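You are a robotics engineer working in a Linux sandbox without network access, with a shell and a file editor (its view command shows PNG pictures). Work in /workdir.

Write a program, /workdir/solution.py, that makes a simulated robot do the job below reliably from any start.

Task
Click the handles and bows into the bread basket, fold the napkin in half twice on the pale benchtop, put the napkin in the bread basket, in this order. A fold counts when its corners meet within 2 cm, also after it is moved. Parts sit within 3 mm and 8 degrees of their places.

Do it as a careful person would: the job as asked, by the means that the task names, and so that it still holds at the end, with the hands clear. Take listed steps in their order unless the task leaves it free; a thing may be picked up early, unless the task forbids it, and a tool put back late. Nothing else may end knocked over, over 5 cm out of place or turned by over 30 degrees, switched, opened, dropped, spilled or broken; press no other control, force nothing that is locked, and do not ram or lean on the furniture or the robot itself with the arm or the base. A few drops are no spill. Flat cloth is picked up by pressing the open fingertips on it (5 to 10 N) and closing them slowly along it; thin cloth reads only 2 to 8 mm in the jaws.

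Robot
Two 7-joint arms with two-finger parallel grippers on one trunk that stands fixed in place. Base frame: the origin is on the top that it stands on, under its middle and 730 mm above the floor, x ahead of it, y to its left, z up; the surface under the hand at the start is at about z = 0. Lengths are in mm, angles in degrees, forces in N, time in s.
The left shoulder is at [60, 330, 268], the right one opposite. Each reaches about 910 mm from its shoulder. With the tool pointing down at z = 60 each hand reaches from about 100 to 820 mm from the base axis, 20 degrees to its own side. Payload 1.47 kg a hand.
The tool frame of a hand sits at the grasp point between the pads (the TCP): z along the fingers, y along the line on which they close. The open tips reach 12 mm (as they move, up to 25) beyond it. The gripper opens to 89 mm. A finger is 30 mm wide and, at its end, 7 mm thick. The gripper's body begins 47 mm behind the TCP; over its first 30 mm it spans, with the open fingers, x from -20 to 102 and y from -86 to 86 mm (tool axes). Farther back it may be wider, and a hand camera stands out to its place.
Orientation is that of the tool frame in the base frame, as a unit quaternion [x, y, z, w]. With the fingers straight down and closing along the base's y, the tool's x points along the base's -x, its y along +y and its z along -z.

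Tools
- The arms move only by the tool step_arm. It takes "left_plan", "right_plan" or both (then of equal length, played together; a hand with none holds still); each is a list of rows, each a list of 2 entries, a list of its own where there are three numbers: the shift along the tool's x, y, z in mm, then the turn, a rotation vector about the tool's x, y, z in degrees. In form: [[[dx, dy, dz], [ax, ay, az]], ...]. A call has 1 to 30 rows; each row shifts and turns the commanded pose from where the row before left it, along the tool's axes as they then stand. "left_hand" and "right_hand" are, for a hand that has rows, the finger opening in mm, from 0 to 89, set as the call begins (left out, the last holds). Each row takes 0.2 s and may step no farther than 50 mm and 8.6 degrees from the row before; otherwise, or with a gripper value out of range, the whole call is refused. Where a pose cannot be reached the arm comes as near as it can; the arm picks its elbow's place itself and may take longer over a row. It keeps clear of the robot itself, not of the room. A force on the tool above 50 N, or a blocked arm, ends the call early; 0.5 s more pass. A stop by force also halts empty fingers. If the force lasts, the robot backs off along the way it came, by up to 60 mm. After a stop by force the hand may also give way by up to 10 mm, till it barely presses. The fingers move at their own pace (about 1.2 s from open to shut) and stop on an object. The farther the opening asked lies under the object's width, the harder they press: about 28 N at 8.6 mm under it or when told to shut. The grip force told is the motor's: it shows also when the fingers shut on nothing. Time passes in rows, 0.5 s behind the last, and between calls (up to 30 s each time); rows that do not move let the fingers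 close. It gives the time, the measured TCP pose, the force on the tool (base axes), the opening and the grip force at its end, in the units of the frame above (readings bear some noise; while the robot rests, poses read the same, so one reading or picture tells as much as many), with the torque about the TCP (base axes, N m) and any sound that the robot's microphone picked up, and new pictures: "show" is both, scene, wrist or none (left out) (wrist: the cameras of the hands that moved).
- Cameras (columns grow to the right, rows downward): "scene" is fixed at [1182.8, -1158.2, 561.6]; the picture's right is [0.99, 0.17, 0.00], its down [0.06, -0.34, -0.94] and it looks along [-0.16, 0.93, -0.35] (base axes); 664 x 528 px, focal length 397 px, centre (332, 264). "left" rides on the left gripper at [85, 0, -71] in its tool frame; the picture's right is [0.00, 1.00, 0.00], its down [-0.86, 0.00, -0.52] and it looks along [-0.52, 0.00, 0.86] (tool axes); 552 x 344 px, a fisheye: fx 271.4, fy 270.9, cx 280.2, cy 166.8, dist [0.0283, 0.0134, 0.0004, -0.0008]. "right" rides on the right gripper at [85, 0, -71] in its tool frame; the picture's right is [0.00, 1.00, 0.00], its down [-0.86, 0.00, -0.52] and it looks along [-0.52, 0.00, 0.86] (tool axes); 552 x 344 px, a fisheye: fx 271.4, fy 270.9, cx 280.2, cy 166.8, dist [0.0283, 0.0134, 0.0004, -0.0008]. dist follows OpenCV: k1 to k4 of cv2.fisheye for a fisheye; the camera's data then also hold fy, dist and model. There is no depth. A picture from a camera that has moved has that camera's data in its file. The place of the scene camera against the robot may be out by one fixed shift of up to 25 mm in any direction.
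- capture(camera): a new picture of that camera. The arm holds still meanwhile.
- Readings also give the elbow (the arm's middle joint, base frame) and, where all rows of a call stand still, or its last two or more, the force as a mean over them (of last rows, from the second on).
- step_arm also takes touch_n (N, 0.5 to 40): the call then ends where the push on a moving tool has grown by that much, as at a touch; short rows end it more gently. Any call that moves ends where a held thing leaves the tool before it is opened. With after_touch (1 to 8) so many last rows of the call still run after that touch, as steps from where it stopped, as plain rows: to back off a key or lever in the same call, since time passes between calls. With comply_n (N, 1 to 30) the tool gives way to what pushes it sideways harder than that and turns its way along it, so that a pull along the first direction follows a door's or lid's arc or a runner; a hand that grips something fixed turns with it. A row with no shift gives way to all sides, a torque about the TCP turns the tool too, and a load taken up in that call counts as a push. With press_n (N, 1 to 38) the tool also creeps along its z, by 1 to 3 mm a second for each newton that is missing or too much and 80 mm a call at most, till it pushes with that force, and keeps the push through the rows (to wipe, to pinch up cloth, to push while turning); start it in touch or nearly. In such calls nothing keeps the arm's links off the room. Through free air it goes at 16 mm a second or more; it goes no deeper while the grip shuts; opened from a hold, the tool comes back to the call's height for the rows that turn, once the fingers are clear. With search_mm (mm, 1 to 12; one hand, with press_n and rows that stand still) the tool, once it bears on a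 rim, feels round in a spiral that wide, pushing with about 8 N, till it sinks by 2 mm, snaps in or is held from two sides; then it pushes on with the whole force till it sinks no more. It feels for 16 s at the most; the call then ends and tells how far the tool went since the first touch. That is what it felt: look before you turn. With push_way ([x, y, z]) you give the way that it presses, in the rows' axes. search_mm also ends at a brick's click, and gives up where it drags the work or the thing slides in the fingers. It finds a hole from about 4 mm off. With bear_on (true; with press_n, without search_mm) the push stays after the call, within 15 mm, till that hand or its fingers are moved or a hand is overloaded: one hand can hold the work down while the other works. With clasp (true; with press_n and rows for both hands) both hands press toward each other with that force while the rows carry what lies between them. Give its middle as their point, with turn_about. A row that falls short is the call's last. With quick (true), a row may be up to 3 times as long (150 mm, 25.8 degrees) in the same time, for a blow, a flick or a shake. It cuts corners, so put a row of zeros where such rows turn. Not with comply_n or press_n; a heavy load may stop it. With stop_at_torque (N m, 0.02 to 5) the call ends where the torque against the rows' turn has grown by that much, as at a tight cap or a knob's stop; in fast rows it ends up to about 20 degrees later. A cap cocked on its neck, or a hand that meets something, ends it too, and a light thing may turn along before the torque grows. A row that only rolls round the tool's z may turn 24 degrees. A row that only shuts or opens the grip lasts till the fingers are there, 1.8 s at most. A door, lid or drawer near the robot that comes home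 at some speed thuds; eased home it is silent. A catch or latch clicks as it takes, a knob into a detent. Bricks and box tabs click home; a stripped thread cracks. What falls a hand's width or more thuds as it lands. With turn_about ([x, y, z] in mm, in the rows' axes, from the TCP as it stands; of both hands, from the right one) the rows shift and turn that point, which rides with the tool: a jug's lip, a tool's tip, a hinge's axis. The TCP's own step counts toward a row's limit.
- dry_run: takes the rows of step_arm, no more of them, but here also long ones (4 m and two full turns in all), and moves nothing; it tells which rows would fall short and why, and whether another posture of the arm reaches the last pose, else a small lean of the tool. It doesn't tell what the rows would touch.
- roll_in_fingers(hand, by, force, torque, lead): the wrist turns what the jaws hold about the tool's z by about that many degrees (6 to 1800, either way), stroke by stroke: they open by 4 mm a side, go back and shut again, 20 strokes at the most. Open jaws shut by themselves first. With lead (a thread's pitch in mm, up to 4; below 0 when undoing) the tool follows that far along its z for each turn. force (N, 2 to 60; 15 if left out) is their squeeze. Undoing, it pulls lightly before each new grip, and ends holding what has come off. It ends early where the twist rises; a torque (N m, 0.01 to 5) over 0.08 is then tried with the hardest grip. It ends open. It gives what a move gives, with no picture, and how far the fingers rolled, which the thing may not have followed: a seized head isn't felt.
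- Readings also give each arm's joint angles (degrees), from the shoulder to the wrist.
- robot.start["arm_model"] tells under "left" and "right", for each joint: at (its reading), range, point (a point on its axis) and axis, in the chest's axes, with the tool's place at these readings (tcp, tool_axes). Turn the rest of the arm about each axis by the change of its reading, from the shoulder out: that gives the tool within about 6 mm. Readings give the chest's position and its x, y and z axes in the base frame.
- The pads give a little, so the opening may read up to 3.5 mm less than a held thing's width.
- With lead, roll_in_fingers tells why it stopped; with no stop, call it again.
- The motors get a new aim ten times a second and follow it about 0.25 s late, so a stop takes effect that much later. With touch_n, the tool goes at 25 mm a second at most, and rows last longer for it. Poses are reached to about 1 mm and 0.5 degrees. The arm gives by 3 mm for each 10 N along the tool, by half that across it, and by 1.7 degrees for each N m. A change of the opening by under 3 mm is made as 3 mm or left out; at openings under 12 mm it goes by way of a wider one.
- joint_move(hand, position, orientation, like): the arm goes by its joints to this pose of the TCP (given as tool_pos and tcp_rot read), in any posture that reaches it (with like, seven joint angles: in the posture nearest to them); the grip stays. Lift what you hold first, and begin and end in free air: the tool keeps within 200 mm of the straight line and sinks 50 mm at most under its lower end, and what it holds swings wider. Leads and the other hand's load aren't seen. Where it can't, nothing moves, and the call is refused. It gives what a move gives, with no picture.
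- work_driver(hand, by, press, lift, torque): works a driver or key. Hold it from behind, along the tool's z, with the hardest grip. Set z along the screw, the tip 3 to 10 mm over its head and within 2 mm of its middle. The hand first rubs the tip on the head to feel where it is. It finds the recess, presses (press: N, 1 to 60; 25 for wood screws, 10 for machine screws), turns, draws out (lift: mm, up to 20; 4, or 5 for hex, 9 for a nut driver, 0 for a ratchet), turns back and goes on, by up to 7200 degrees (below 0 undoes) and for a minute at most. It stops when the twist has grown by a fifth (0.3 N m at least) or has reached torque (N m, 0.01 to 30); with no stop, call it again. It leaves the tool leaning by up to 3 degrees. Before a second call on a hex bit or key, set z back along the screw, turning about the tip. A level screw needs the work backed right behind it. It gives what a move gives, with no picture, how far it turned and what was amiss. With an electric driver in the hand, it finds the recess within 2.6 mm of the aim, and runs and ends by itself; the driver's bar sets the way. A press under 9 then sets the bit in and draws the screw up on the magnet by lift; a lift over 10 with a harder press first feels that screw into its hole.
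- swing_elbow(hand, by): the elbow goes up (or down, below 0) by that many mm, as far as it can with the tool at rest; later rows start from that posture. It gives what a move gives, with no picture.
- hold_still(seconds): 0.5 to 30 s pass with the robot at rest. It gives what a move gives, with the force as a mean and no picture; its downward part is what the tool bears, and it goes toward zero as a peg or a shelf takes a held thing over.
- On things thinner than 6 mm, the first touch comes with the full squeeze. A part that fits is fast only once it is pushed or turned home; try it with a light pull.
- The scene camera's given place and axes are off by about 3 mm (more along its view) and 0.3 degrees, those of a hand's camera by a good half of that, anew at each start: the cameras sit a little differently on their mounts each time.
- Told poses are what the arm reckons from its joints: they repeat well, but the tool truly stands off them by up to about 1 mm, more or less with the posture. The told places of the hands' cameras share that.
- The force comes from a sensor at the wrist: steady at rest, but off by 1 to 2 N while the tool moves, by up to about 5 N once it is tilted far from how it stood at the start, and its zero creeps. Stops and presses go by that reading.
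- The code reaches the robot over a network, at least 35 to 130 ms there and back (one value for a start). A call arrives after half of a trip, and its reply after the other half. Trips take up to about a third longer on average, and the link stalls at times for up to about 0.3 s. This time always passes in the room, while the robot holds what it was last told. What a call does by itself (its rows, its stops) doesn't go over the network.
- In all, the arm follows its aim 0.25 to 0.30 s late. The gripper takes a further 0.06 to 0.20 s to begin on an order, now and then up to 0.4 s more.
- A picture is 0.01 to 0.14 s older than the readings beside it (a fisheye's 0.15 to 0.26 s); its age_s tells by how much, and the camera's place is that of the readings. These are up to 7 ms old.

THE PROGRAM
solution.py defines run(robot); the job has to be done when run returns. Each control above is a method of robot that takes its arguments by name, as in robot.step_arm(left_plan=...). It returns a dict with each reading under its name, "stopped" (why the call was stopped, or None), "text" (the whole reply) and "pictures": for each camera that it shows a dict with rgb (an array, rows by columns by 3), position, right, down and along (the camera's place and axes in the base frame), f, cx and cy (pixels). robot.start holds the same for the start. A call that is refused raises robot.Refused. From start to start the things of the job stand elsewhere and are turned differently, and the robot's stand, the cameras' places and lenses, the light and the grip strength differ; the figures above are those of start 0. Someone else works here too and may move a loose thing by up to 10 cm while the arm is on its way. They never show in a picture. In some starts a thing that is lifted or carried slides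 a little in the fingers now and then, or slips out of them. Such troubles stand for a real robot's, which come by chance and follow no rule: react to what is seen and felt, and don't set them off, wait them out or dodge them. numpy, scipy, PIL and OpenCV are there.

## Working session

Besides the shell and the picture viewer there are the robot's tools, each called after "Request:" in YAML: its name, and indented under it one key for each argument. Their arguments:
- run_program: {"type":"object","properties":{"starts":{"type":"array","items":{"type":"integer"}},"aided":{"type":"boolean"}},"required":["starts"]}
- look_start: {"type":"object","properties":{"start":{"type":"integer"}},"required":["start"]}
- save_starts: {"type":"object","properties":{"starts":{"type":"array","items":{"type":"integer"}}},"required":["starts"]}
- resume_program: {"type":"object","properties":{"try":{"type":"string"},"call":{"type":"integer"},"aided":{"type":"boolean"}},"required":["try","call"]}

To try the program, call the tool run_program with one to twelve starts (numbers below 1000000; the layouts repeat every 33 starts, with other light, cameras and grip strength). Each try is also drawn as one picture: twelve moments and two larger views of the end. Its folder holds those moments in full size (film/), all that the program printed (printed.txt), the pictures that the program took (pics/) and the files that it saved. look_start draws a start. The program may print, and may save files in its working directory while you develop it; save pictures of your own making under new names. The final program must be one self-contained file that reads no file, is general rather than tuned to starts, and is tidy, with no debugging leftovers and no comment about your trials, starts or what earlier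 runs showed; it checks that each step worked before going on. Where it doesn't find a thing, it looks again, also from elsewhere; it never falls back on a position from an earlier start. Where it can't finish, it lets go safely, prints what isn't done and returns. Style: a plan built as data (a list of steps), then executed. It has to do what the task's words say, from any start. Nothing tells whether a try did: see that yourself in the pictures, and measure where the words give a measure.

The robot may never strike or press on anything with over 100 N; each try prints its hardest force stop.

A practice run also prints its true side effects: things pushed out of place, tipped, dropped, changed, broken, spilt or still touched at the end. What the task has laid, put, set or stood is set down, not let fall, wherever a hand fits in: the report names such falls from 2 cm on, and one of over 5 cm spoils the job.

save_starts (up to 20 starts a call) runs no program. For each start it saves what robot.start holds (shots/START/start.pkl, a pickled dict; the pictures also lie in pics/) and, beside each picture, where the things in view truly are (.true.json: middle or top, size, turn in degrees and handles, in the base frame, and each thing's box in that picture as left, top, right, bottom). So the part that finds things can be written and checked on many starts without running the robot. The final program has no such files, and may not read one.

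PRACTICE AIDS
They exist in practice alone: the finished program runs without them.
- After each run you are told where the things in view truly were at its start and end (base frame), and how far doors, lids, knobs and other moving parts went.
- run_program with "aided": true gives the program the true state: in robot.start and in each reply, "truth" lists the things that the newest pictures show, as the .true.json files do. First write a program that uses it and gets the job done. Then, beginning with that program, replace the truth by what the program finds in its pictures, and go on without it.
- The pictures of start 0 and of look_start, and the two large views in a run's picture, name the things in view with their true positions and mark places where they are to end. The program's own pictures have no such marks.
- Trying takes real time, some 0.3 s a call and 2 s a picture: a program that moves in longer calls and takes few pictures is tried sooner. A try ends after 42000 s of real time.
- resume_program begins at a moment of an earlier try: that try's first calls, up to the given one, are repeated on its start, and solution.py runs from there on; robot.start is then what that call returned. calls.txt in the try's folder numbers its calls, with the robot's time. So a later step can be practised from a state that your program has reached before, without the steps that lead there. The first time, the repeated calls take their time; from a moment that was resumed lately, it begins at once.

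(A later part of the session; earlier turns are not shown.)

```bash
cd /workdir && cat src/a_head.py src/b_geom.py src/c_arm.py
```

```text
"""Clicks the handles and bows into the bread basket, folds the napkin twice and lays it in.

Lengths are in mm, angles in degrees, forces in N; places are in the robot's base frame.
"""
import contextlib
import itertools
from typing import Callable, NamedTuple

import cv2
import numpy as np
from scipy import ndimage, optimize
from scipy.spatial.transform import Rotation

# ---------------------------------------------------------------- geometry

UP = np.array([0.0, 0.0, 1.0])


class Setback(Exception):
    """A try at a step went wrong; the step may be tried again."""


def unit(v):
    v = np.asarray(v, float)
    return v / (np.linalg.norm(v, axis=-1, keepdims=True) + 1e-12)


def norm(v):
    return np.linalg.norm(v, axis=-1)


def way(yaw):
    """The level unit vector of a heading."""
    return np.array([np.cos(np.radians(yaw)), np.sin(np.radians(yaw)), 0.0])


def heading(v):
    return float(np.degrees(np.arctan2(v[1], v[0])))


def wrap(angle, period=360.0):
    return (angle + period / 2) % period - period / 2


def at_height(p, z):
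    return np.array([p[0], p[1], z], float)


def apart(a, b):
    """The level distance between points."""
    return norm(np.asarray(a)[..., :2] - np.asarray(b)[..., :2])


def turn(vector):
    """The matrix of a rotation vector in degrees."""
    return cv2.Rodrigues(np.radians(np.asarray(vector, float)))[0]


def turn_of(matrix):
    return Rotation.from_matrix(matrix).as_rotvec(degrees=True)


def pointing(yaw, lean=0.0):
    """Tool axes with the fingers down, the camera looking toward yaw and the tips leaning that way."""
    return turn([0, 0, yaw]) @ turn([0, 180 - lean, 0])


class Pose(NamedTuple):
    p: np.ndarray
    R: np.ndarray

    def shifted(self, by):
        return Pose(self.p + by, self.R)

    def lifted_to(self, z):
        return Pose(at_height(self.p, z), self.R)

    def to_base(self, points):
        return self.p + np.asarray(points, float) @ self.R.T

    def to_own(self, points):
        return (np.asarray(points, float) - self.p) @ self.R

    def carrying(self, other):
        """The pose, in the base frame, of what has the pose other in this frame."""
        return Pose(self.to_base(other.p), self.R @ other.R)

    def inverse(self):
        return Pose(-self.p @ self.R, self.R.T)


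def level(p, yaw):
    return Pose(np.asarray(p, float), turn([0, 0, yaw]))


def cheapest(options):
    """Options, given with their costs, in the order of these; without those of endless cost."""
    return sorted((option for option in options if np.isfinite(option[0])), key=lambda option: option[0])


def best_first(rough, refine):
    """Yields what refine makes of rough options, cheapest first, refining no more than is needed for that."""
    rough, ready = cheapest(rough), []
    while rough or ready:
        if rough and (not ready or rough[0][0] + 2 < ready[0][0]):
            cost, option = rough.pop(0)
            ready = cheapest(ready + [(cost + more, refined) for more, refined in refine(option)])
        else:
            yield ready.pop(0)[1]


# ---------------------------------------------------------------- arms

STILL = [[0, 0, 0], [0, 0, 0]]
WIDE = 89                 # the full opening
WRIST = 247               # from the TCP back to the wrist's last bend
TRAVEL_Z = 190            # height of the TCP above which nothing on the bench is in the way
LOW_TRAVEL_Z = 150        # the same where the arm can't get that high
BENCH_DEPTH = 800
WALL_GAP = 90             # what joints keep from the wall behind the bench
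SIGHT = 18                # how far the middle of a hand's clear view leans from the fingers' way
PARK_YAW = {"left": -15, "right": 200}      # from the bench's length
POST = np.array([[0, 0, 30, 55], [0, 0, 100, 55]] + [[-0.27 * z, 0, 100 + z, 45] for z in range(75, 500, 75)])
HAND = np.array([[0, 0, -110, 42], [0, 45, -65, 25], [0, -45, -65, 25], [78, 0, -80, 38], [0, 0, 0, 25]])


def between(*poses):
    """The poses with others put in between, so that no step is long."""
    steps = [poses[0]]
    for a, b in zip(poses, poses[1:]):
        spin = turn_of(a.R.T @ b.R)
        count = int(max(norm(b.p - a.p) / 130, norm(spin) / 50)) + 1
        steps += [Pose(a.p + (b.p - a.p) * i / count, a.R @ turn(spin * i / count)) for i in range(1, count)] + [b]
    return steps


def gap(balls, others):
    """The least room between two sets of balls, given as rows of x, y, z and radius."""
    return (norm(balls[:, None, :3] - others[:, :3]) - balls[:, None, 3] - others[:, 3]).min()


def tip_depth(opening):
    """How far the fingertips reach beyond the TCP."""
    return float(np.interp(opening, [0, 15, 30, 45, 55, 70, 89], [24.6, 25.4, 25, 23.7, 22.1, 18.9, 12.6]))


def hand_points(opening):
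    """Points on the hand's outside in the tool frame, from the fingertips back to the camera."""
    half, tip = opening / 2, tip_depth(opening)
    outline = [(15, half + 7, tip), (15, half + 8, tip - 12), (15, half + 15, tip - 28), (15, half + 22, tip - 44),
               (15, half + 32, tip - 58), (20, 56 + opening / 3, -47), (20, 25, -47), (20, 56 + opening / 3, -80)]
    fingers = [(x * a, y * b, z) for x, y, z in outline for a in (-1, 0, 1) for b in (-1, 1)]
    return np.array(fingers + [(x, y, z) for x in (45, 65, 85, 102) for y in (-22, 0, 22) for z in (-47, -90)])


class Box(NamedTuple):
    pose: Pose
    half: tuple

    def distance(self, points):
        beyond = np.abs(self.pose.to_own(points)) - self.half
        return norm(np.maximum(beyond, 0)) + np.minimum(beyond.max(-1), 0)


def room(pose, opening, boxes):
    """How far the hand keeps from some boxes."""
    points = pose.to_base(hand_points(opening))
    return min((box.distance(points).min() for box in boxes), default=np.inf)


class Arm:
    """The readings and the kinematics of one arm."""

    def __init__(self, rig, name, model, chest):
        self.rig, self.name, self.side = rig, name, 1 if name == "left" else -1
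        self.parked = self.stays = False      # stays: it holds something where it is while the other arm works
        self.rest, self.limits = np.radians(model["at"]), np.radians(model["range"])
        self.points, self.axes = chest.to_base(model["point"]), unit(model["axis"]) @ chest.R.T
        self.tool = chest.carrying(Pose(model["tcp"], Rotation.from_matrix(np.transpose(model["tool_axes"])).as_matrix()))
        self.base, self.sense = at_height(self.points[0], 0), np.sign(self.axes[0, 2])

    def read(self, what):
        return self.rig.reply[f"{self.name}_{what}"]

    @property
    def pose(self):
        return Pose(np.array(self.read("tool_pos")), Rotation.from_quat(self.read("tcp_rot")).as_matrix())

    @property
    def opening(self):
        return self.read("opening")

    @property
    def joints(self):
        return np.radians(self.read("joint angles"))

    @property
    def force(self):
        return np.array(self.rig.reply.get(f"{self.name}_mean force") or self.read("ft_force"))

    def chain(self, q):
        """The tool's pose and the joints' points and axes at these joint angles (radians)."""
        R, t, points, axes = np.eye(3), np.zeros(3), np.empty((7, 3)), np.empty((7, 3))
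        for i, vector in enumerate(self.axes * (q - self.rest)[:, None]):
            points[i], axes[i] = R @ self.points[i] + t, R @ self.axes[i]
            R = R @ cv2.Rodrigues(vector)[0]
            t = points[i] - R @ self.points[i]
        return Pose(t, R).carrying(self.tool), points, axes

    def balls(self, q):
        """Balls that stand for the arm, from its foot to its hand."""
        tool, points, _ = self.chain(q)
        shoulder, elbow, wrist = points[1], points[3], points[4]
        centres = [self.base + 40 * UP, self.base + 150 * UP, shoulder, (shoulder + elbow) / 2, elbow,
                   (2 * elbow + wrist) / 3, (elbow + 2 * wrist) / 3, wrist, points[6], *tool.to_base(HAND[:, :3])]
        return np.c_[centres, [78, 78, 100, 125, 110, 55, 55, 55, 55, *HAND[:, 3]]]

    def solve(self, pose, q):
        """The joint angles that lead from q to a pose; None where it is out of reach that way."""
        low, high = self.limits[:, 0] + 0.1, self.limits[:, 1] - 0.1
        low[3] = 0.6
        for _ in range(20):
            tool, points, axes = self.chain(q)
            error = np.r_[pose.p - tool.p, 200 * cv2.Rodrigues(pose.R @ tool.R.T)[0].ravel()]
            if np.abs(error).max() < 1:
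                return q
            ease = np.array([1, 1, 0.3, 1, 1, 1, 1])
            for _ in range(2):
                J = np.vstack([np.cross(axes, tool.p - points).T, 200 * axes.T]) * ease
                step = ease * (J.T @ np.linalg.solve(J @ J.T + 100 * np.eye(6), error))
                ease = ease * ~((q <= low) & (step < 0) | (q >= high) & (step > 0))
            q = np.clip(q + step / max(1, np.abs(step).max() / 0.6), low, high)
        return None

    def seeds(self, pose):
        """Rough postures for a pose, elbow up: the wrist as usual and, close by, turned over."""
        wrist = pose.p - WRIST * pose.R[:, 2] - self.base
        roll = heading(wrist) - heading(pose.R[:, 1]) - 90
        yield np.radians([self.sense * heading(wrist), 5, 0, 105, 0, 65, self.sense * wrap(roll)])
        for side in (1, -1) if norm(wrist[:2]) < 300 else ():
            yield np.radians([self.sense * heading(wrist), -20, 0, 150, 160 * side, -50,
                              self.sense * wrap(roll + 180) + 15 * side])

    def posture(self, *poses):
        """The strain of going through these poses in the easiest posture, and the joint angles at each."""
        best = np.inf, None
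        for q in self.seeds(poses[0]):
            path, stops = [], []
            for pose in between(*poses):
                q = self.solve(pose, q)
                if q is None or not self.rig.is_clear(self, q):
                    break
                path.append(q)
                stops += [q] * any(pose is given for given in poses)
            else:
                d = np.abs(np.degrees(path))
                strain = (((d[:, 3] - 100) / 52) ** 4 + (d[:, 2] / 50) ** 2 + (d[:, 4] / 100) ** 2
                          + (np.maximum(0, 35 - d[:, 5]) / 15) ** 2 + (d[:, 6] / 135) ** 4).max()
                if strain < best[0]:
                    best = strain, stops
        return best

    def strain(self, *poses):
        return self.posture(*poses)[0]

    def above(self, *poses):
        """The pose in free air from which the hand comes down to these poses."""
        first = poses[0]
        over = first.lifted_to(max(first.p[2], TRAVEL_Z))
        return over if np.isfinite(self.strain(over, *poses)) else first.lifted_to(max(first.p[2], LOW_TRAVEL_Z))

    def easiest(self, p, yaw):
        """The pose at a place with the tips leant outward or inward as far as eases the arm."""
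        across = np.cross(unit(at_height(p, 0) - self.base), UP)
        poses = {lean: Pose(p, turn(lean * across) @ pointing(yaw)) for lean in (0, 14, 28, 42, -14, -28)}
        return poses[min(poses, key=lambda lean: self.strain(poses[lean]) + (lean / 25) ** 2)]


class Rig:
    """Moves the two arms and keeps the newest readings."""

    def __init__(self, robot):
        self.robot, self.reply, self.bench = robot, robot.start, None
        chest = Pose(np.array(robot.start["chest position"]), np.transpose(robot.start["chest axes"]))
        self.arms = [Arm(self, name, robot.start["arm_model"][name], chest) for name in ("left", "right")]

    def other(self, arm):
        return self.arms[1 - self.arms.index(arm)]

    def call(self, control, **args):
        try:
            self.reply = getattr(self.robot, control)(**args)
        except self.robot.Refused as refusal:
            raise Setback(f"{control} was refused: {refusal}") from None
        return self.reply

    def is_clear(self, arm, q):
        """Whether a posture keeps off the wall, the arms' feet and the post between them."""
        balls = arm.balls(q)
        if self.bench is not None and self.bench.to_own(balls[4:, :3])[:, 1].max() > BENCH_DEPTH - WALL_GAP:
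            return False
        other = self.other(arm)
        if other.stays and gap(balls[2:], other.balls(other.joints)[2:]) < 10:
            return False
        foot = balls[:3] + np.r_[other.base - arm.base, 0]
        return gap(balls[4:], np.vstack([POST, foot])) > 0 and gap(balls[7:], balls[:3] - [0, 0, 0, 10]) > 0

    def strain(self, paths):
        """The strain of taking one arm or both along their poses, in step."""
        total, shapes = 0, []
        for arm, poses in paths.items():
            strain, stops = arm.posture(*poses)
            if stops is None:
                return np.inf
            total += strain
            shapes.append([arm.balls(q) for q in stops])
        least = min(map(gap, *shapes)) if len(shapes) == 2 else np.inf
        return total + (max(0, 25 - least) / 15) ** 2 if least > -5 else np.inf

    def rows(self, paths, stride, swing):
        """The rows that take each arm along its poses, all arms in step."""
        plans = {arm: [] for arm in paths}
        now = {arm: arm.pose for arm in paths}
        for goals in zip(*paths.values()):
            legs = {arm: (goal.p - now[arm].p, turn_of(now[arm].R.T @ goal.R)) for arm, goal in zip(paths, goals)}
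            count = max(int(max(norm(shift) / stride, norm(spin) / swing)) + 1 for shift, spin in legs.values())
            for (arm, (shift, spin)), goal in zip(legs.items(), goals):
                for i in range(count):
                    own = shift @ now[arm].R @ turn(spin * i / count)
                    plans[arm].append([(own / count).tolist(), (spin / count).tolist()])
                now[arm] = goal
        return plans

    def play(self, plans, opening=None, **options):
        """Runs rows; tells why they were stopped, if they were."""
        for first in range(0, max(map(len, plans.values())), 30):
            args = {f"{arm.name}_plan": rows[first:first + 30] for arm, rows in plans.items()}
            if opening is not None:
                args.update({f"{arm.name}_hand": float(opening) for arm in plans})
            for arm in plans:
                arm.parked = False
            if self.call("step_arm", **args, **options)["stopped"]:
                break
        return self.reply["stopped"]

    def glide_all(self, paths, stride=35, swing=8, **options):
        plans = self.rows(paths, stride, swing)
        return self.play({arm: rows + [STILL] for arm, rows in plans.items()}, **options)

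    def glide(self, arm, *poses, **options):
        return self.glide_all({arm: poses}, **options)

    def reach(self, arm, *poses, **options):
        """Glides through free air and makes sure that the tool arrives."""
        stopped = self.glide(arm, *poses, **options)
        if not stopped and norm(arm.pose.p - poses[-1].p) > 1.2:
            stopped = self.glide(arm, poses[-1])
        if stopped or norm(arm.pose.p - poses[-1].p) > 5:
            raise Setback(f"the {arm.name} hand did not get to its place: {stopped or 'out of reach'}")

    def wait(self, arm, rows=1, **options):
        return self.play({arm: [STILL] * rows}, **options)

    def can_glide(self, paths):
        plans = self.rows(paths, 4000, 360)
        text = self.robot.dry_run(**{f"{arm.name}_plan": rows for arm, rows in plans.items()})["text"]
        return "fall short" not in text

    def rise(self, arm):
        """Takes the hand straight up, clear of all that stands on the bench."""
        if arm.pose.p[2] < LOW_TRAVEL_Z - 5:
            self.glide(arm, arm.above(arm.pose))

    def swing_to(self, arm, pose, *onward):
        """Goes by the joints to a pose in free air, in a posture that suits the onward poses too."""
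        stops = arm.posture(pose, *onward)[1]
        if stops is None:
            raise Setback(f"the {arm.name} hand can't reach {pose.p.round()}")
        self.rise(arm)
        other = self.other(arm)
        if min(gap(arm.balls(q)[2:], other.balls(other.joints)[2:]) for q in np.linspace(arm.joints, stops[0], 12)[1:]) < -10:
            raise Setback(f"the {other.name} arm is in the way")
        arm.parked = False
        self.call("joint_move", hand=arm.name, position=pose.p.tolist(),
                  orientation=Rotation.from_matrix(pose.R).as_quat().tolist(), like=np.degrees(stops[0]).tolist())
        if self.reply["stopped"] or norm(arm.pose.p - pose.p) > 10:
            raise Setback(f"the {arm.name} arm was held up: {self.reply['stopped']}")

    def park(self, arm):
        """Swings the arm out along the bench, away from the work."""
        if not arm.parked and not arm.stays:
            yaw = heading(self.bench.R[:, 0]) + PARK_YAW[arm.name]
            self.swing_to(arm, Pose(arm.base + 590 * way(yaw) + 280 * UP, pointing(yaw + 180)))
            arm.parked = True

    def travel(self, arm, *poses, alone=True):
        """Brings the hand over the first of some poses, at a height where it touches nothing."""
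        if alone:
            self.park(self.other(arm))
        self.swing_to(arm, arm.above(*poses), *poses)

    def try_travel(self, arm, *poses, onward=()):
        """Travels, if the arm can and then also gets through the poses; tells whether it did."""
        try:
            self.park(self.other(arm))
            stays, self.other(arm).stays = self.other(arm).stays, False
            try:
                self.swing_to(arm, arm.above(*poses), *poses, *onward)
            finally:
                self.other(arm).stays = stays
        except Setback:
            return False
        return self.can_glide({arm: poses})

    def travel_all(self, paths):
        """Brings one hand or both over the first of their poses."""
        waiting = sorted(paths, key=lambda arm: arm.parked)
        self.travel(waiting[0], *paths[waiting[0]])
        for arm in waiting[1:]:
            self.travel(arm, *paths[arm], alone=False)

    def see(self, arm):
        return View(self.robot.capture(camera=arm.name)["pictures"][arm.name], arm.opening)

    def look(self, target, distance, shifts=(0,), arms=None, yaws=range(0, 360, 30), slants=(0, 15, 30)):
        """Views of a target from the easiest pose, with the camera shifted sideways by each of some amounts."""
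        options = []
        for arm, yaw, slant in itertools.product(arms or self.arms, yaws, slants):
            R = pointing(yaw, slant - SIGHT)
            eye = target + distance * (np.cos(np.radians(slant)) * UP - np.sin(np.radians(slant)) * way(yaw))
            poses = [Pose(eye - R @ CAMERA_AT + shift * R[:, 1], R) for shift in shifts]
            moving = 0.3 * (arm.parked and not self.other(arm).parked) + norm(turn_of(arm.pose.R.T @ R)) / 600
            options.append((arm.strain(*poses) + abs(slant - slants[0]) / 25 + moving, arm, poses))
        for cost, arm, poses in sorted(options, key=lambda option: option[0])[:6]:
            if np.isfinite(cost):
                try:
                    self.travel(arm, *poses)
                    views = []
                    for pose in poses:
                        self.reach(arm, pose, opening=0)
                        views.append(self.see(arm))
                    return views
                except Setback:
                    continue
        raise Setback(f"no hand can look at {target.round()}")
```

```bash
cd /workdir && cat src/d_view.py src/e_napsee.py src/x_steps.py; cat mk.sh dev/dbg.py dev/ts.py dev/hx.py dev/nlog.py dev/g4.py dev/off.py dev/mock.py dev/ed.py dev/vz.py
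```

```text
# ---------------------------------------------------------------- pictures

CAMERA_AT = np.array([85.0, 0.0, -71.0])    # a hand's camera in its tool frame
# The edge of the hand in its own picture, in focal lengths: across when shut, across when wide open, down.
HAND_IN_VIEW = np.array([[0.085, 0.27, 0.06], [0.135, 0.33, 0.17], [0.23, 0.42, 0.3], [0.38, 0.56, 0.45],
                         [0.66, 0.9, 0.56], [0.7, 0.95, 0.8]])


class View:
    """A hand camera's picture with its place."""

    def __init__(self, picture, opening):
        self.rgb = picture["rgb"].astype(np.float32)
        self.eye = Pose(np.array(picture["position"], float),
                        np.transpose([picture["right"], picture["down"], picture["along"]]))
        self.focal = np.array([picture["f"], picture.get("fy", picture["f"])])
        self.centre = np.array([picture["cx"], picture["cy"]])
        self.dist = picture["dist"]
        shut, wide, down = HAND_IN_VIEW.T
        edge = np.c_[shut + (wide - shut) * opening / WIDE, down]
        hand = np.vstack([edge, edge[::-1] * [-1, 1]]) * self.focal + self.centre
        self.free = cv2.fillPoly(np.ones(self.rgb.shape[:2], np.float32), [hand.astype(np.int32)], 0)

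    def spread(self, angle):
        return 1 + sum(k * angle ** (2 * i + 2) for i, k in enumerate(self.dist))

    def pixels(self, points):
        own = self.eye.to_own(points)
        off = norm(own[..., :2]) + 1e-9
        angle = np.arctan2(off, own[..., 2])
        return self.centre + self.focal * own[..., :2] * (angle * self.spread(angle) / off)[..., None]

    def rays(self, pixels):
        flat = (np.asarray(pixels, float) - self.centre) / self.focal
        off = angle = norm(flat) + 1e-9
        for _ in range(6):
            angle = off / self.spread(angle)
        own = np.concatenate([flat * (np.sin(angle) / off)[..., None], np.cos(angle)[..., None]], -1)
        return own @ self.eye.R.T

    def on_level(self, pixels, z):
        rays = self.rays(pixels)
        return self.eye.p + rays * ((z - self.eye.p[2]) / np.minimum(rays[..., 2:], -1e-3))

    def sample(self, points, image=None):
        """The picture's values at a grid of points; zero outside it."""
        at = self.pixels(points).astype(np.float32)
        return cv2.remap(self.rgb if image is None else image, at[..., 0], at[..., 1], cv2.INTER_LINEAR)


class Plan:
    """A level grid of points, for redrawing views as seen from straight above."""

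    def __init__(self, frame, size, cell):
        self.frame, self.cell = frame, cell
        self.half = np.array(size) / 2
        x, y = np.meshgrid(*(np.arange(-h, h + cell / 2, cell) for h in self.half))
        self.points = frame.to_base(np.dstack([x, y, 0 * x]))

    def place(self, column_row):
        flat = np.asarray(column_row, float) * self.cell - self.half
        return self.frame.to_base(np.concatenate([flat, 0 * flat[..., :1]], -1))

    def index(self, points):
        return (self.frame.to_own(points)[..., :2] + self.half) / self.cell

    def disc(self, radius):
        size = 2 * round(radius / self.cell) + 1
        return cv2.getStructuringElement(cv2.MORPH_ELLIPSE, (size, size))

    def grow(self, mask, radius):
        change = cv2.dilate if radius > 0 else cv2.erode
        return change(mask.astype(np.uint8), self.disc(abs(radius))) > 0

    def draw(self, views):
        """Each point's colour from the view that is nearest to it, and where any view shows it."""
        rgb, best = np.zeros(self.points.shape, np.float32), np.full(self.points.shape[:2], np.inf)
        for view in views:
            far = np.where(view.sample(self.points, view.free) > 0.99, norm(self.points - view.eye.p), np.inf)
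            rgb[far < best] = view.sample(self.points)[far < best]
            best = np.minimum(best, far)
        return rgb, np.isfinite(best)


def log_ratio(rgb, over, under):
    return np.log((rgb[..., over] + 6) / (rgb[..., under] + 6))


def blur(image, sigma):
    return cv2.GaussianBlur(np.asarray(image, np.float32), (0, 0), sigma)


def largest(mask):
    labels, count = ndimage.label(mask)
    return labels == 1 + np.argmax(np.bincount(labels.ravel(), minlength=2)[1:]) if count else mask


# ---------------------------------------------------------------- seeing the napkin

NAPKIN = 306              # its side
CHECK = NAPKIN / 32       # the side of a square of its gingham


class Corner(NamedTuple):
    p: np.ndarray
    inward: float         # heading of the line that halves it
    parity: int           # neighbouring corners differ in it
    score: float


class Cloth:
    """The napkin's outline and corners, as some views show them."""

    def __init__(self, views, frame, size=(620, 620), cell=1.5):
        self.plan = plan = Plan(frame.lifted_to(2), size, cell)
        rgb, self.seen = plan.draw(views)
        blue = blur(log_ratio(rgb, 2, 0), 0.7)
        dots = np.where(plan.grow(self.seen, -4), blur(blue, 2.5 / cell) - blur(blue, 7 / cell), 0)
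        lit = rgb.sum(-1) > 0.22 * np.median(rgb.sum(-1)[self.seen])
        dots = lit & (dots > 0.07) & (blue > np.median(blue[self.seen]) + 0.05) & (log_ratio(rgb, 2, 1) > -0.05)
        dots &= ~plan.grow(log_ratio(rgb, 0, 1) > np.median(log_ratio(rgb, 0, 1)[self.seen]) + 0.3, 7)
        core = largest(plan.grow(plan.grow(plan.grow(dots, 14), -26), 12))
        if core.sum() * cell ** 2 < 6000:
            raise Setback("the napkin is not in view")
        ring = plan.grow(core, 45) & ~plan.grow(core, 20) & self.seen & lit
        bench, dark = np.median(blue[ring]), np.percentile(blue[core], 88)
        self.tone = np.where(self.seen & lit & plan.grow(core, 25), (blue - bench) / (dark - bench), 0).clip(0, 1.1)
        pale = np.percentile(self.tone[plan.grow(core, -5)], 12)
        mask = largest(plan.grow(plan.grow((self.tone > max(0.55 * pale, 0.07)) | core, -3), 3))
        self.mask = ndimage.binary_fill_holes(plan.grow(plan.grow(mask, 8), -8))
        contour = max(cv2.findContours(self.mask.astype(np.uint8), cv2.RETR_EXTERNAL, cv2.CHAIN_APPROX_NONE)[0], key=len)
        self.outline = plan.place(contour[:, 0])
        self.area = self.mask.sum() * cell ** 2
        self.middle = plan.points[self.mask].mean(0)
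        self.whole = self.seen[plan.grow(self.mask, 8)].all() and not self.mask[[0, -1]].any() and not self.mask[:, [0, -1]].any()

    def covers(self, points):
        column, row = np.moveaxis(self.plan.index(points), -1, 0)
        return ndimage.map_coordinates(self.mask, [row, column], order=0)

    def rectangle(self, yaw):
        """The pose and size of the tightest rectangle round the napkin, with its x axis near a heading."""
        def extent(angle):
            own = level([0, 0, 0], angle).to_own(self.outline)[:, :2]
            return np.percentile(own, 4, 0), np.percentile(own, 96, 0)

        angle = min(yaw + np.arange(-45, 45, 0.5), key=lambda angle: np.subtract(*extent(angle)).prod())
        low, high = extent(angle)
        return level(turn([0, 0, angle]) @ at_height((low + high) / 2, 0), angle), high - low

    def pinch_near(self, point):
        """A pinch near a point of the rim, with both fingertips on the cloth and its ridge along the weave."""
        inner = self.plan.points[self.plan.grow(self.mask, -LIP + 3)]
        p = inner[apart(inner, point).argmin()]
        down, across = np.gradient(blur(self.tone, 1))
        near = apart(self.plan.points, p) < 22
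        weave = np.degrees(np.angle(((across + 1j * down)[near] ** 4).sum())) / 4 + heading(self.plan.frame.R[:, 0])
        rim = heading(self.outline[apart(self.outline, p).argmin()] - p) + 90
        return Pinch(at_height(p, 0), rim + wrap(weave - rim, 90))

    def corners(self):
        """The places where the outline and the checks look like a corner of the napkin, best first."""
        plan, reach = self.plan, round(30 / self.plan.cell)
        image = (np.sqrt(self.tone) * 0.5 + self.mask * 0.25 + self.tone * 0.25).astype(np.float32)
        x, y = np.meshgrid(*[np.arange(-reach, reach + 1) * plan.cell] * 2)
        best, kind = np.zeros(image.shape, np.float32), np.zeros(image.shape + (2,), int)
        padded = np.pad(image, reach)
        for angle, phases in itertools.product(range(0, 360, 8), itertools.product((0, 1), (0, 1))):
            sides = [x * way(angle + a)[0] + y * way(angle + a)[1] for a in (-45, 45)]
            a, b = ((side // CHECK + phase + 1) % 2 for side, phase in zip(sides, phases))
            model = blur((0.5 + 0.1 * (a + b) + 0.3 * a * b) * (sides[0] > 0) * (sides[1] > 0), 1.6 / plan.cell)
            weight = np.exp(-(np.hypot(sides[0] - 6, sides[1] - 6) / 21) ** 4).astype(np.float32)
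            weight /= weight.sum()
            model = model - (model * weight).sum()
            if phases == (0, 0):
                mean = cv2.matchTemplate(padded, weight, cv2.TM_CCORR)
                spread = np.sqrt(np.maximum(cv2.matchTemplate(padded ** 2, weight, cv2.TM_CCORR) - mean ** 2, 0.01))
            match = cv2.matchTemplate(padded, model * weight, cv2.TM_CCORR) / spread / np.sqrt((model ** 2 * weight).sum())
            kind[match > best] = angle, sum(phases) % 2
            best = np.maximum(best, match)
        best[~plan.grow(plan.grow(self.seen, -10) & self.mask, 8)] = 0
        peaks = np.argwhere((best == ndimage.maximum_filter(best, 2 * reach + 1)) & (best > 0.7))
        found = [Corner(plan.points[r, c], heading(plan.frame.R[:, 0]) + kind[r, c, 0], kind[r, c, 1], best[r, c]) for r, c in peaks]
        return sorted(found, key=lambda corner: -corner.score)


def meeting(eyes, points):
    """The point nearest to the lines from some eyes through some points, and how far it misses them."""
    across = [np.eye(3) - np.outer(ray, ray) for ray in unit(np.array(points) - eyes)]
    p = np.linalg.solve(sum(across), sum(A @ eye for A, eye in zip(across, eyes)))
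    return p, max(norm(A @ (p - eye)) for A, eye in zip(across, eyes))


def cloth_height(views, p):
    """How high the cloth lies at a place: there its checks agree best between the views."""
    patch = Plan(level(at_height(p, 0), 0), (28, 28), 1).points

    def agreement(z):
        images = [log_ratio(view.sample(patch + z * UP), 2, 0).ravel() for view in views
                  if view.sample(patch + z * UP, view.free).min() > 0.9]
        matches = [unit(a - a.mean()) @ unit(b - b.mean()) for a, b in itertools.combinations(images, 2)]
        return np.mean(matches or [-1])

    return max(range(-4, 40), key=agreement)


def agreeing(views, frame, size=(620, 620)):
    """The corners that two or more views show at the same place; the cleanest and flattest first."""
    sightings, found = [], []
    for view in views:
        with contextlib.suppress(Setback):
            sightings += [(corner, view.eye.p) for corner in Cloth([view], frame, size).corners()]
    for first, _ in sorted(sightings, key=lambda sighting: -sighting[0].score):
        same = [(corner, eye) for corner, eye in sightings if corner.parity == first.parity
                and abs(wrap(corner.inward - first.inward)) < 20 and apart(corner.p, first.p) < 18]
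        if len(same) > 1 and all(apart(first.p, corner.p) > 25 for corner in found):
            corners, eyes = zip(*same)
            p, miss = meeting(np.array(eyes), [corner.p for corner in corners])
            inward = first.inward + np.mean([wrap(corner.inward - first.inward) for corner in corners])
            score = np.mean([corner.score for corner in corners]) - 0.004 * max(0, p[2] - 5)
            if miss < 4 and score > 0.9:
                bulk = cloth_height(views, p + 40 * way(inward))
                found.append(Corner(at_height(p, 0), inward, first.parity, score - 0.003 * max(0, bulk - 9)))
    return sorted(found, key=lambda corner: -corner.score)


# ---------------------------------------------------------------- the plan

class Step(NamedTuple):
    goal: str
    work: Callable        # does the step
    check: Callable       # looks at the result and raises Setback if it isn't right
    recover: Callable     # frees the hands after a setback
    back: int = 0         # how many steps to go back after a setback
    tries: int = 4


def napkin_steps(napkin):
    yaw, half = napkin.scene.yaw, NAPKIN / 2
    return [
        Step("spread the napkin", napkin.spread, napkin.check_spread, napkin.put_down, tries=6),
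        Step("fold the napkin in half", napkin.fold_once, lambda: napkin.check_shape(NAPKIN, half, yaw), napkin.put_down, 1),
        Step("fold it in half again", napkin.fold_again, lambda: napkin.check_shape(half, half, yaw), napkin.put_down, 2),
        Step("lay it in the basket", napkin.put_in_basket, napkin.check_in_basket, napkin.put_down, 3),
    ]


def execute(plan):
    """Works through the steps; gives those that remain undone."""
    index, setbacks = 0, [0] * len(plan)
    while index < len(plan):
        step = plan[index]
        try:
            step.work()
            step.check()
            print(f"done: {step.goal}")
            index += 1
        except Setback as setback:
            print(f"setback ({step.goal}): {setback}")
            with contextlib.suppress(Setback):
                step.recover()
            setbacks[index] += 1
            if setbacks[index] >= step.tries:
                break
            index -= step.back
    return plan[index:]


#!/bin/bash
cd /workdir; cat src/[a-y]_*.py "$@" > solution.py; python3 -m py_compile solution.py
# ---- dev helpers
import pickle, time
np.set_printoptions(precision=1,suppress=True,linewidth=170)
def extra(l):
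    return [x[:200] for x in l['text'].split('\n') if not x.startswith(('left_','right_','t:','chest')) and 'joints allow' not in x and 'stops so far' not in x]
def say(arm,tag=''):
    l=arm.rig.reply
    print(tag,arm.name[0],'t',l['t'],'p',arm.pose.p,'F',arm.force,'o',arm.opening,'g',arm.read('gripper_force'),extra(l) or '')
def true_bench(truth):
    t=[t for t in truth if t['name']=='pale benchtop'][0]
    f=level(t['top'],t['yaw']); return level(f.to_base([0,-400,0]),t['yaw'])
def find(truth,name): return [t for t in truth if t['name']==name]
def true_basket(truth):
    t=[t for t in truth if t['name']=='bread basket' and 'centre' in t][0]
    return level(at_height(t['centre'],0),t['yaw'])
def nap(rig,cam='scene',tag='',quiet=False):
    for c in [cam,'scene','right','left']:
        T=rig.robot.capture(camera=c)['truth']; t=find(T,'napkin')
        if t: break
    t=t[0]; c=np.array(t['own_corners'])
    if not quiet: print('  NAP',tag,rig.bench.to_own(c).round().astype(int).tolist(),'open',t['lies_open'],'top',t['top_z'],'sides',norm(c-np.roll(c,-1,0)).round().astype(int).tolist())
    return c
def lookdown(rig,target,h=430,arms=None,alone=True):
    best=None
    for arm in arms or rig.arms:
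        for y in range(0,360,30):
            R=pointing(y,-31); c=np.array([target[0],target[1],h])+way(y)*h*0.25
            P=Pose(c-R@[85,0,-71],R); s=arm.strain(P)
            if best is None or s<best[0]: best=(s,arm,P)
    rig.travel(best[1],best[2],alone=alone); return best[1]
MODEL={'left': {'at': [27.25, 6.54, 11.41, 88.71, -1.3, 84.89, -141.3], 'range': [[-175.0, 175.0], [-116.0, 118.0], [-175.0, 175.0], [-3.0, 181.0], [-175.0, 175.0], [-95.0, 178.0], [-175.0, 175.0]], 'point': [[60.0, 330.0, 0.0], [60.0, 330.0, 0.0], [89.7, 314.7, 291.1], [130.4, 282.1, 285.3], [403.1, 65.8, 331.9], [403.1, 65.8, 331.9], [462.4, 18.3, 234.9]], 'axis': [[0.0, 0.0, -1.0], [0.4579, 0.889, 0.0], [-0.1012, 0.0521, -0.9935], [0.6235, 0.7815, -0.0225], [-0.7773, 0.6227, 0.0892], [0.6252, 0.7804, 0.0], [0.0001, -0.0001, 1.0]], 'slides': [False, False, False, False, False, False, False], 'tcp': [462.4, 18.3, 85.1], 'tool_axes': [[-1.0, 0.0, 0.0001], [0.0, 1.0, 0.0001], [-0.0001, 0.0001, -1.0]]}, 'right': {'at': [-62.59, -25.86, 42.03, 118.72, 17.11, 81.45, 153.72], 'range': [[-175.0, 175.0], [-116.0, 118.0], [-175.0, 175.0], [-3.0, 181.0], [-175.0, 175.0], [-95.0, 178.0], [-175.0, 175.0]], 'point': [[60.0, -330.0, 0.0], [60.0, -330.0, 0.0], [1.2, -216.5, 263.7], [48.5, -231.5, 280.7], [372.5, -365.2, 303.2], [372.5, -365.2, 303.2], [440.7, -398.8, 206.2]], 'axis': [[0.0, 0.0, 1.0], [0.8878, 0.4603, 0.0], [-0.2008, 0.3873, 0.8998], [0.3821, 0.8767, -0.2921], [0.8876, -0.4362, -0.1482], [0.4409, 0.8975, -0.0011], [0.0, -0.0012, -1.0]], 'slides': [False, False, False, False, False, False, False], 'tcp': [440.7, -399.0, 56.4], 'tool_axes': [[-1.0, -0.0021, 0.0], [-0.0021, 1.0, -0.0012], [0.0, -0.0012, -1.0]]}}
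def resumed(robot,bench=None):
    robot.start.setdefault('arm_model',MODEL)
    if 'left_tool_pos' not in robot.start:
        r=robot.hold_still(seconds=0.5); r.pop('pictures',None); robot.start.update(r)
    rig=Rig(robot)
    T=sum([robot.capture(camera=c)['truth'] for c in ('scene','left','right')],[]) if bench is None else None
    rig.bench=true_bench(T) if bench is None else level(level(bench[:2]+[0],bench[2]).to_base([0,-400,0]),bench[2])
    return rig
LOG=[]
def hook(rig):
    cap=rig.robot.capture
    def see(arm):
        r=cap(camera=arm.name); rig.truth=r.get('truth'); rig.pic=r['pictures'][arm.name]; return View(rig.pic)
    rig.see=see
def keep(rig,tag,**kw):
    LOG.append(dict(tag=tag,pic=rig.pic,truth=rig.truth,t=rig.reply['t'],bench=tuple(rig.bench),**kw)); pickle.dump(LOG,open('log.pkl','wb'))
def tc(rig,tag=None):
    t=find(rig.truth,'napkin')[0]; c=np.array(t['own_corners'])
    if tag: print('  NAP',tag,rig.bench.to_own(c).round().astype(int).tolist(),t['lies_open'],'top',t['top_z'],'sides',norm(c-np.roll(c,-1,0)).round().astype(int).tolist())
    return c
_call=Rig.call
def _loud(self,control,**a):
    r=_call(self,control,**a)
    if r['stopped'] and not (a.get('touch_n') and 'as was asked' in str(r['stopped'])): print('   !!',control,r['t'],r['stopped'][:150])
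    return r
Rig.call=_loud
def guarded(fn):
    def run(robot):
        try: fn(robot)
        except Exception as e:
            import traceback; print('EXC',repr(e)[:200],[(f.name,f.lineno) for f in traceback.extract_tb(e.__traceback__)[1:]])
    return run
def cs(rig,tag,cam='left'):
    for c in (cam,'scene'):
        r=rig.robot.capture(camera=c); t=find(r['truth'],'napkin')
        if t: break
    c=rig.bench.to_own(np.array(t[0]['own_corners']))
    print(f'  {tag:8s}',str(c.round().astype(int).tolist()).replace(' ',''),'tips',[str(rig.bench.to_own(a.pose.to_base([0,0,25])).round().astype(int).tolist()).replace(' ','')+f'o{a.opening}' for a in rig.arms if not a.parked])
    return c
class TrueScene:
    def __init__(self,rig,T,handles=False):
        self.rig=rig; self.basket=true_basket(T); b=find(T,'handle board'); self.board=level(at_height(b[0]['centre'],0),b[0]['yaw']) if b else rig.bench.carrying(level([-320,160,0],0))
        self.napkin_at=np.array(find(T,'napkin')[0]['centre'],float) if find(T,'napkin') else rig.bench.to_base([0,330,0]); self.yaw=heading(rig.bench.R[:,0]); self.area=rig.bench
        k=self.basket
        self.boxes=[Box(self.board.lifted_to(11),(130,60,11))]+[Box(k.carrying(level(turn([0,0,a])@[117.5,0,23],a)),(7.5,125,23)) for a in(0,90,180,270)]
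        self.boxes+=[Box(k.carrying(level([x,0,73],0)),(7,47,28)) for x in(-117.5,117.5)]+[Box(k.carrying(level([0,117.5,54],0)),(95,11,9))]
    def basket_gap(self,p): return np.abs(self.basket.to_own(p)[...,:2]).max(-1)-125
def fullstart(robot):
    rig=Rig(robot); T=robot.start['truth']; rig.bench=true_bench(T); import sys; sys.stdout=open('log.txt','w',buffering=1)
    cap=robot.capture
    def see(arm):
        r=cap(camera=arm.name); rig.truth=r.get('truth'); rig.pic=r['pictures'][arm.name]; keep(rig,'v',o=arm.opening); return View(rig.pic,arm.opening)
    rig.see=see
    return rig,TrueScene(rig,T)
def which(rig,p):
    if not find(rig.truth,"napkin"): return "?"
    c=tc(rig); d=apart(c,p); return f'c{d.argmin()}:{d.min():.0f}'
def rescene(robot,bench=(559,36,135)):
    robot.start.setdefault('arm_model',MODEL); r=robot.hold_still(seconds=0.5); r.pop('pictures',None); robot.start.update(r)
    rig=Rig(robot); B=rig.bench=level([*bench[:2],0],bench[2]); k=B.to_base([310,215,23])
    T=[dict(name='bread basket',centre=k,yaw=bench[2])]; cap=robot.capture
    def see(arm):
        r=cap(camera=arm.name); rig.truth=r.get('truth'); rig.pic=r['pictures'][arm.name]; keep(rig,'v',o=arm.opening); return View(rig.pic,arm.opening)
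    rig.see=see
    return rig,TrueScene(rig,T)
def c4(rig,tag,cam='right'):
    for c in (cam,'scene'):
        r=rig.robot.capture(camera=c); t=find(r['truth'],'napkin')
        if t: break
    c=rig.bench.to_own(np.array(t[0]['own_corners'])); d=norm(c[:,None]-c)
    print(f'  {tag:8s}',str(c.round().astype(int).tolist()).replace(' ',''),'max %.0f'%d.max(),[a.opening for a in rig.arms if not a.parked])
    return c
def shot(rig,tag,cams=('right',)):
    for c in cams:
        r=rig.robot.capture(camera=c); cv2.imwrite(f'z_{tag}_{c}.png',r['pictures'][c]['rgb'][...,::-1])
def top(N,tag):
    rig=N.rig; N.scene.napkin_at=rig.bench.to_base([0,120,0]); v=N.look(300,(-50,50),[rig.arms[1]])
    P=Plan(rig.bench.carrying(level([0,120,4],180)),(331,206),0.8); im=P.draw(v)[0].astype(np.uint8)[...,::-1].copy()
    for i,k in enumerate(P.index(tc(rig)).astype(int)): cv2.circle(im,tuple(k),4,[(0,0,255),(0,200,0),(255,0,255),(0,255,255)][i],1)
    cv2.imwrite(f'z_{tag}_top.png',im[:,::-1])
def rehang(N,pinch,flipped,L,tag,lean=0):
    rig=N.rig; R=rig.arms[1]; B=rig.bench; by=N.scene.yaw
    # ridge: bulk to the left. unflipped: bulk must trail toward -v, ridge heading 180
    want=by+(0 if flipped else 180); best=[]
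    for P in pinch.poses():
        for tw in (wrap(want-pinch.ridge),wrap(want-pinch.ridge)-360*np.sign(wrap(want-pinch.ridge))):
            Rm=turn([0,0,tw])@P.R; at=lambda v,z,l=0:tilted(Pose(B.to_base([0,v,z]),Rm),l*B.R[:,0])
            path=[P.lifted_to(L+50),Pose(B.to_base([0,70,L+55]),turn([0,0,tw/2])@P.R),at(-25,L+50,lean),at(-25,L-8,lean),at(45,L-22,lean),at(L+15,48),at(L+40,38)]
            best.append((R.strain(P,*path),P,path))
    _,P,path=cheapest(best)[0]; rig.travel(R,P,*path); N.pinch(R,P,pinch.width); c4(rig,tag)
    N.carry({R:path[:3]},stride=15); rig.wait(R,2); c4(rig,'hang'); shot(rig,tag+'a')
    N.carry({R:path[3:]},stride=15); c4(rig,'laid'); N.let_go([R],40); c4(rig,'up'); top(N,tag+'b')
def nose_pinch(N,inset=27,w=58,aside=0):
    sq,size=N.cloth.rectangle(N.scene.yaw+90); print('  rect',size)
    return Pinch(sq.to_base([size[0]/2-inset,aside,0]),heading(sq.R[:,1]),w)
PLEAT=1.3,13
def gaps(c):
    d=norm(c[:,None]-c); return d[np.triu_indices(4,1)].round().astype(int).tolist()
def wrapm(obj,name,after=None,before=None):
    f=getattr(obj,name)
    def g(*a,**k):
        if before: before(*a,**k)
        r=f(*a,**k)
        if after: after(r,*a,**k)
        return r
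    setattr(obj,name,g)
def napkin_log(N):
    rig=N.rig; G=globals()
    def tru():
        try: c=tc(rig); return f"t{rig.reply['t']:.0f} "+str(rig.bench.to_own(c).round().astype(int).tolist()).replace(' ','')+' d'+str(gaps(c)).replace(' ','')
        except IndexError: return 'not in truth'
    wrapm(N,'look',lambda r,*a: print('  NAP',tru(),'area %.2f'%(N.cloth.area/NAPKIN**2),'rect',N.cloth.rectangle(N.scene.yaw)[1].round()))
    ag=G['agreeing']
    def lag(*a):
        cs=ag(*a); print('   seen',[(which(rig,c.p),round(float(c.score),3)) for c in cs]); return cs
    G['agreeing']=lag
    wrapm(N,'pinch',lambda r,a,p,w: print('   pinch',a.name[0],which(rig,p.p),rig.bench.to_own(p.p)[:2].round(),a.opening))
    wrapm(N,'let_go',None,lambda arms,o=34,rise=70,**k: rise==20 and print('   bad pinch',arms[0].opening))
    wrapm(N,'take_pair',lambda h,*k: print('   pair span %.0f'%h.span,list(h.facings.values()),[a.opening for a in rig.arms]))
@guarded
def run(robot):
    rig,scene=fullstart(robot); N=NapkinWork(scene); napkin_log(N); plan=napkin_steps(N)
    if execute([plan[0]._replace(tries=2)]): return
    for s in plan[1:]:
        print('STEP',s.goal,rig.reply['t']); s.work()
        try: s.check()
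        except Setback as e: print('  check:',e)
import pickle,glob,sys,os
exec(''.join(open(f'/workdir/src/{f}').read() for f in sorted(os.listdir('/workdir/src')) if f[0]<'y' and f.endswith('.py')))
sys.path.insert(0,'/workdir'); from mont import mont
np.set_printoptions(precision=1,suppress=True,linewidth=170)
def pairs_of(run):
    L=[l for l in pickle.load(open(run+'/log.pkl','rb')) if l['tag']=='v']
    return list(zip(L[::3],L[1::3],L[2::3]))
def truec(l):
    t=[x for x in l['truth'] if x['name']=='napkin']
    return np.array(t[0]['own_corners']) if t else None
def ortho(ls,size=(440,440),cell=1.35,at=(0,190)):
    B=Pose(*ls[0]['bench']); P=Plan(B.carrying(level([*at,2],180)),size,cell)
    im=P.draw([View(l['pic'],l.get('o',89)) for l in ls])[0].astype(np.uint8)[::-1,::-1][::-1,:,::-1][:,:].copy()
    im=P.draw([View(l['pic'],l.get('o',89)) for l in ls])[0].astype(np.uint8)[...,::-1].copy()
    c=truec(ls[-1])
    if c is not None:
        for i,k in enumerate(P.index(c).astype(int)): cv2.circle(im,tuple(k),5,[(0,0,255),(0,200,0),(255,0,255),(0,255,255)][i],1)
    return im[:,::-1].copy()
exec(open('/workdir/dev/off.py').read()); exec(open('/workdir/dev/dbg.py').read()); exec(open('/workdir/dev/ts.py').read())
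import json,copy
class Mock:
    class Refused(Exception): pass
    def __init__(self,n):
        self.start=pickle.load(open(f'/workdir/shots/{n}/start.pkl','rb'))
        self.T=[];
        for f in sorted(glob.glob(f'/workdir/shots/{n}/**/*.true.json',recursive=True)):
            for t in json.load(open(f))['things']:
                if not any(t['name']==o['name'] and t.get('centre',t.get('top'))==o.get('centre',o.get('top')) for o in self.T): self.T.append(t)
        self.s={k:v for k,v in self.start.items() if k!='pictures'}; self.rig=None; self.grip=2.0; self.calls=0
    def setq(self,arm,q):
        P=arm.chain(q)[0]; self.s[arm.name+'_joint angles']=np.degrees(q).tolist()
    def setp(self,arm,P):
        self.s[arm.name+'_tool_pos']=P.p.tolist(); self.s[arm.name+'_tcp_rot']=Rotation.from_matrix(P.R).as_quat().tolist()
    def out(self): self.s['stopped']=None; self.s['text']=''; self.calls+=1; return dict(self.s)
    def step_arm(self,**a):
        if a.get('touch_n') and 'left_plan' in a and 'right_plan' in a:
            n=max(0,int((283-apart(*[x.pose.p for x in self.rig.arms]))/10)); a={**a,'left_plan':a['left_plan'][:min(n,2)],'right_plan':a['right_plan'][:min(n,2)]}
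        for arm in self.rig.arms:
            P=arm.pose; q=arm.joints
            for sh,sp in a.get(arm.name+'_plan',[]):
                P=Pose(P.to_base(sh),P.R@turn(sp)); q2=arm.solve(P,q)
                if q2 is None: print('   MOCK unreachable',arm.name,self.rig.bench.to_own(P.p).round())
                else: q=q2
            self.setp(arm,P); self.setq(arm,q)
            if arm.name+'_hand' in a: self.s[arm.name+'_opening']=max(a[arm.name+'_hand'],self.grip)
        self.s['t']+=0.5+0.2*max(len(a.get(n+'_plan',[])) for n in('left','right'))
        return self.out()
    def joint_move(self,hand,position,orientation,like):
        arm=[a for a in self.rig.arms if a.name==hand][0]
        self.setp(arm,Pose(np.array(position),Rotation.from_quat(orientation).as_matrix())); self.setq(arm,np.radians(like)); self.s['t']+=2.5; return self.out()
    def dry_run(self,**a): return {'text':''}
    def hold_still(self,**a): return self.out()
def mock(n):
    m=Mock(n); rig=Rig(m); m.rig=rig; rig.bench=true_bench(m.T); rig.see=lambda arm:None
    return m,rig,TrueScene(rig,m.T)
def edit(f,*pairs):
    s=open(f).read()
    for a,b in pairs:
        assert a in s,a
        s=s.replace(a,b)
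    open(f,'w').write(s)
import cv2,sys,glob,os,numpy as np
sys.path.insert(0,'/workdir'); from mont import mont
d=sorted(glob.glob('/workdir/runs/*'))[-1] if len(sys.argv)<3 else '/workdir/runs/'+sys.argv[2]
fs=sorted(glob.glob(f'{d}/z_*{sys.argv[1]}*.png'))
mont([cv2.resize(cv2.imread(f),(414,258)) for f in fs],'/tmp/m.png',3,1,[os.path.basename(f)[2:-4] for f in fs])
```

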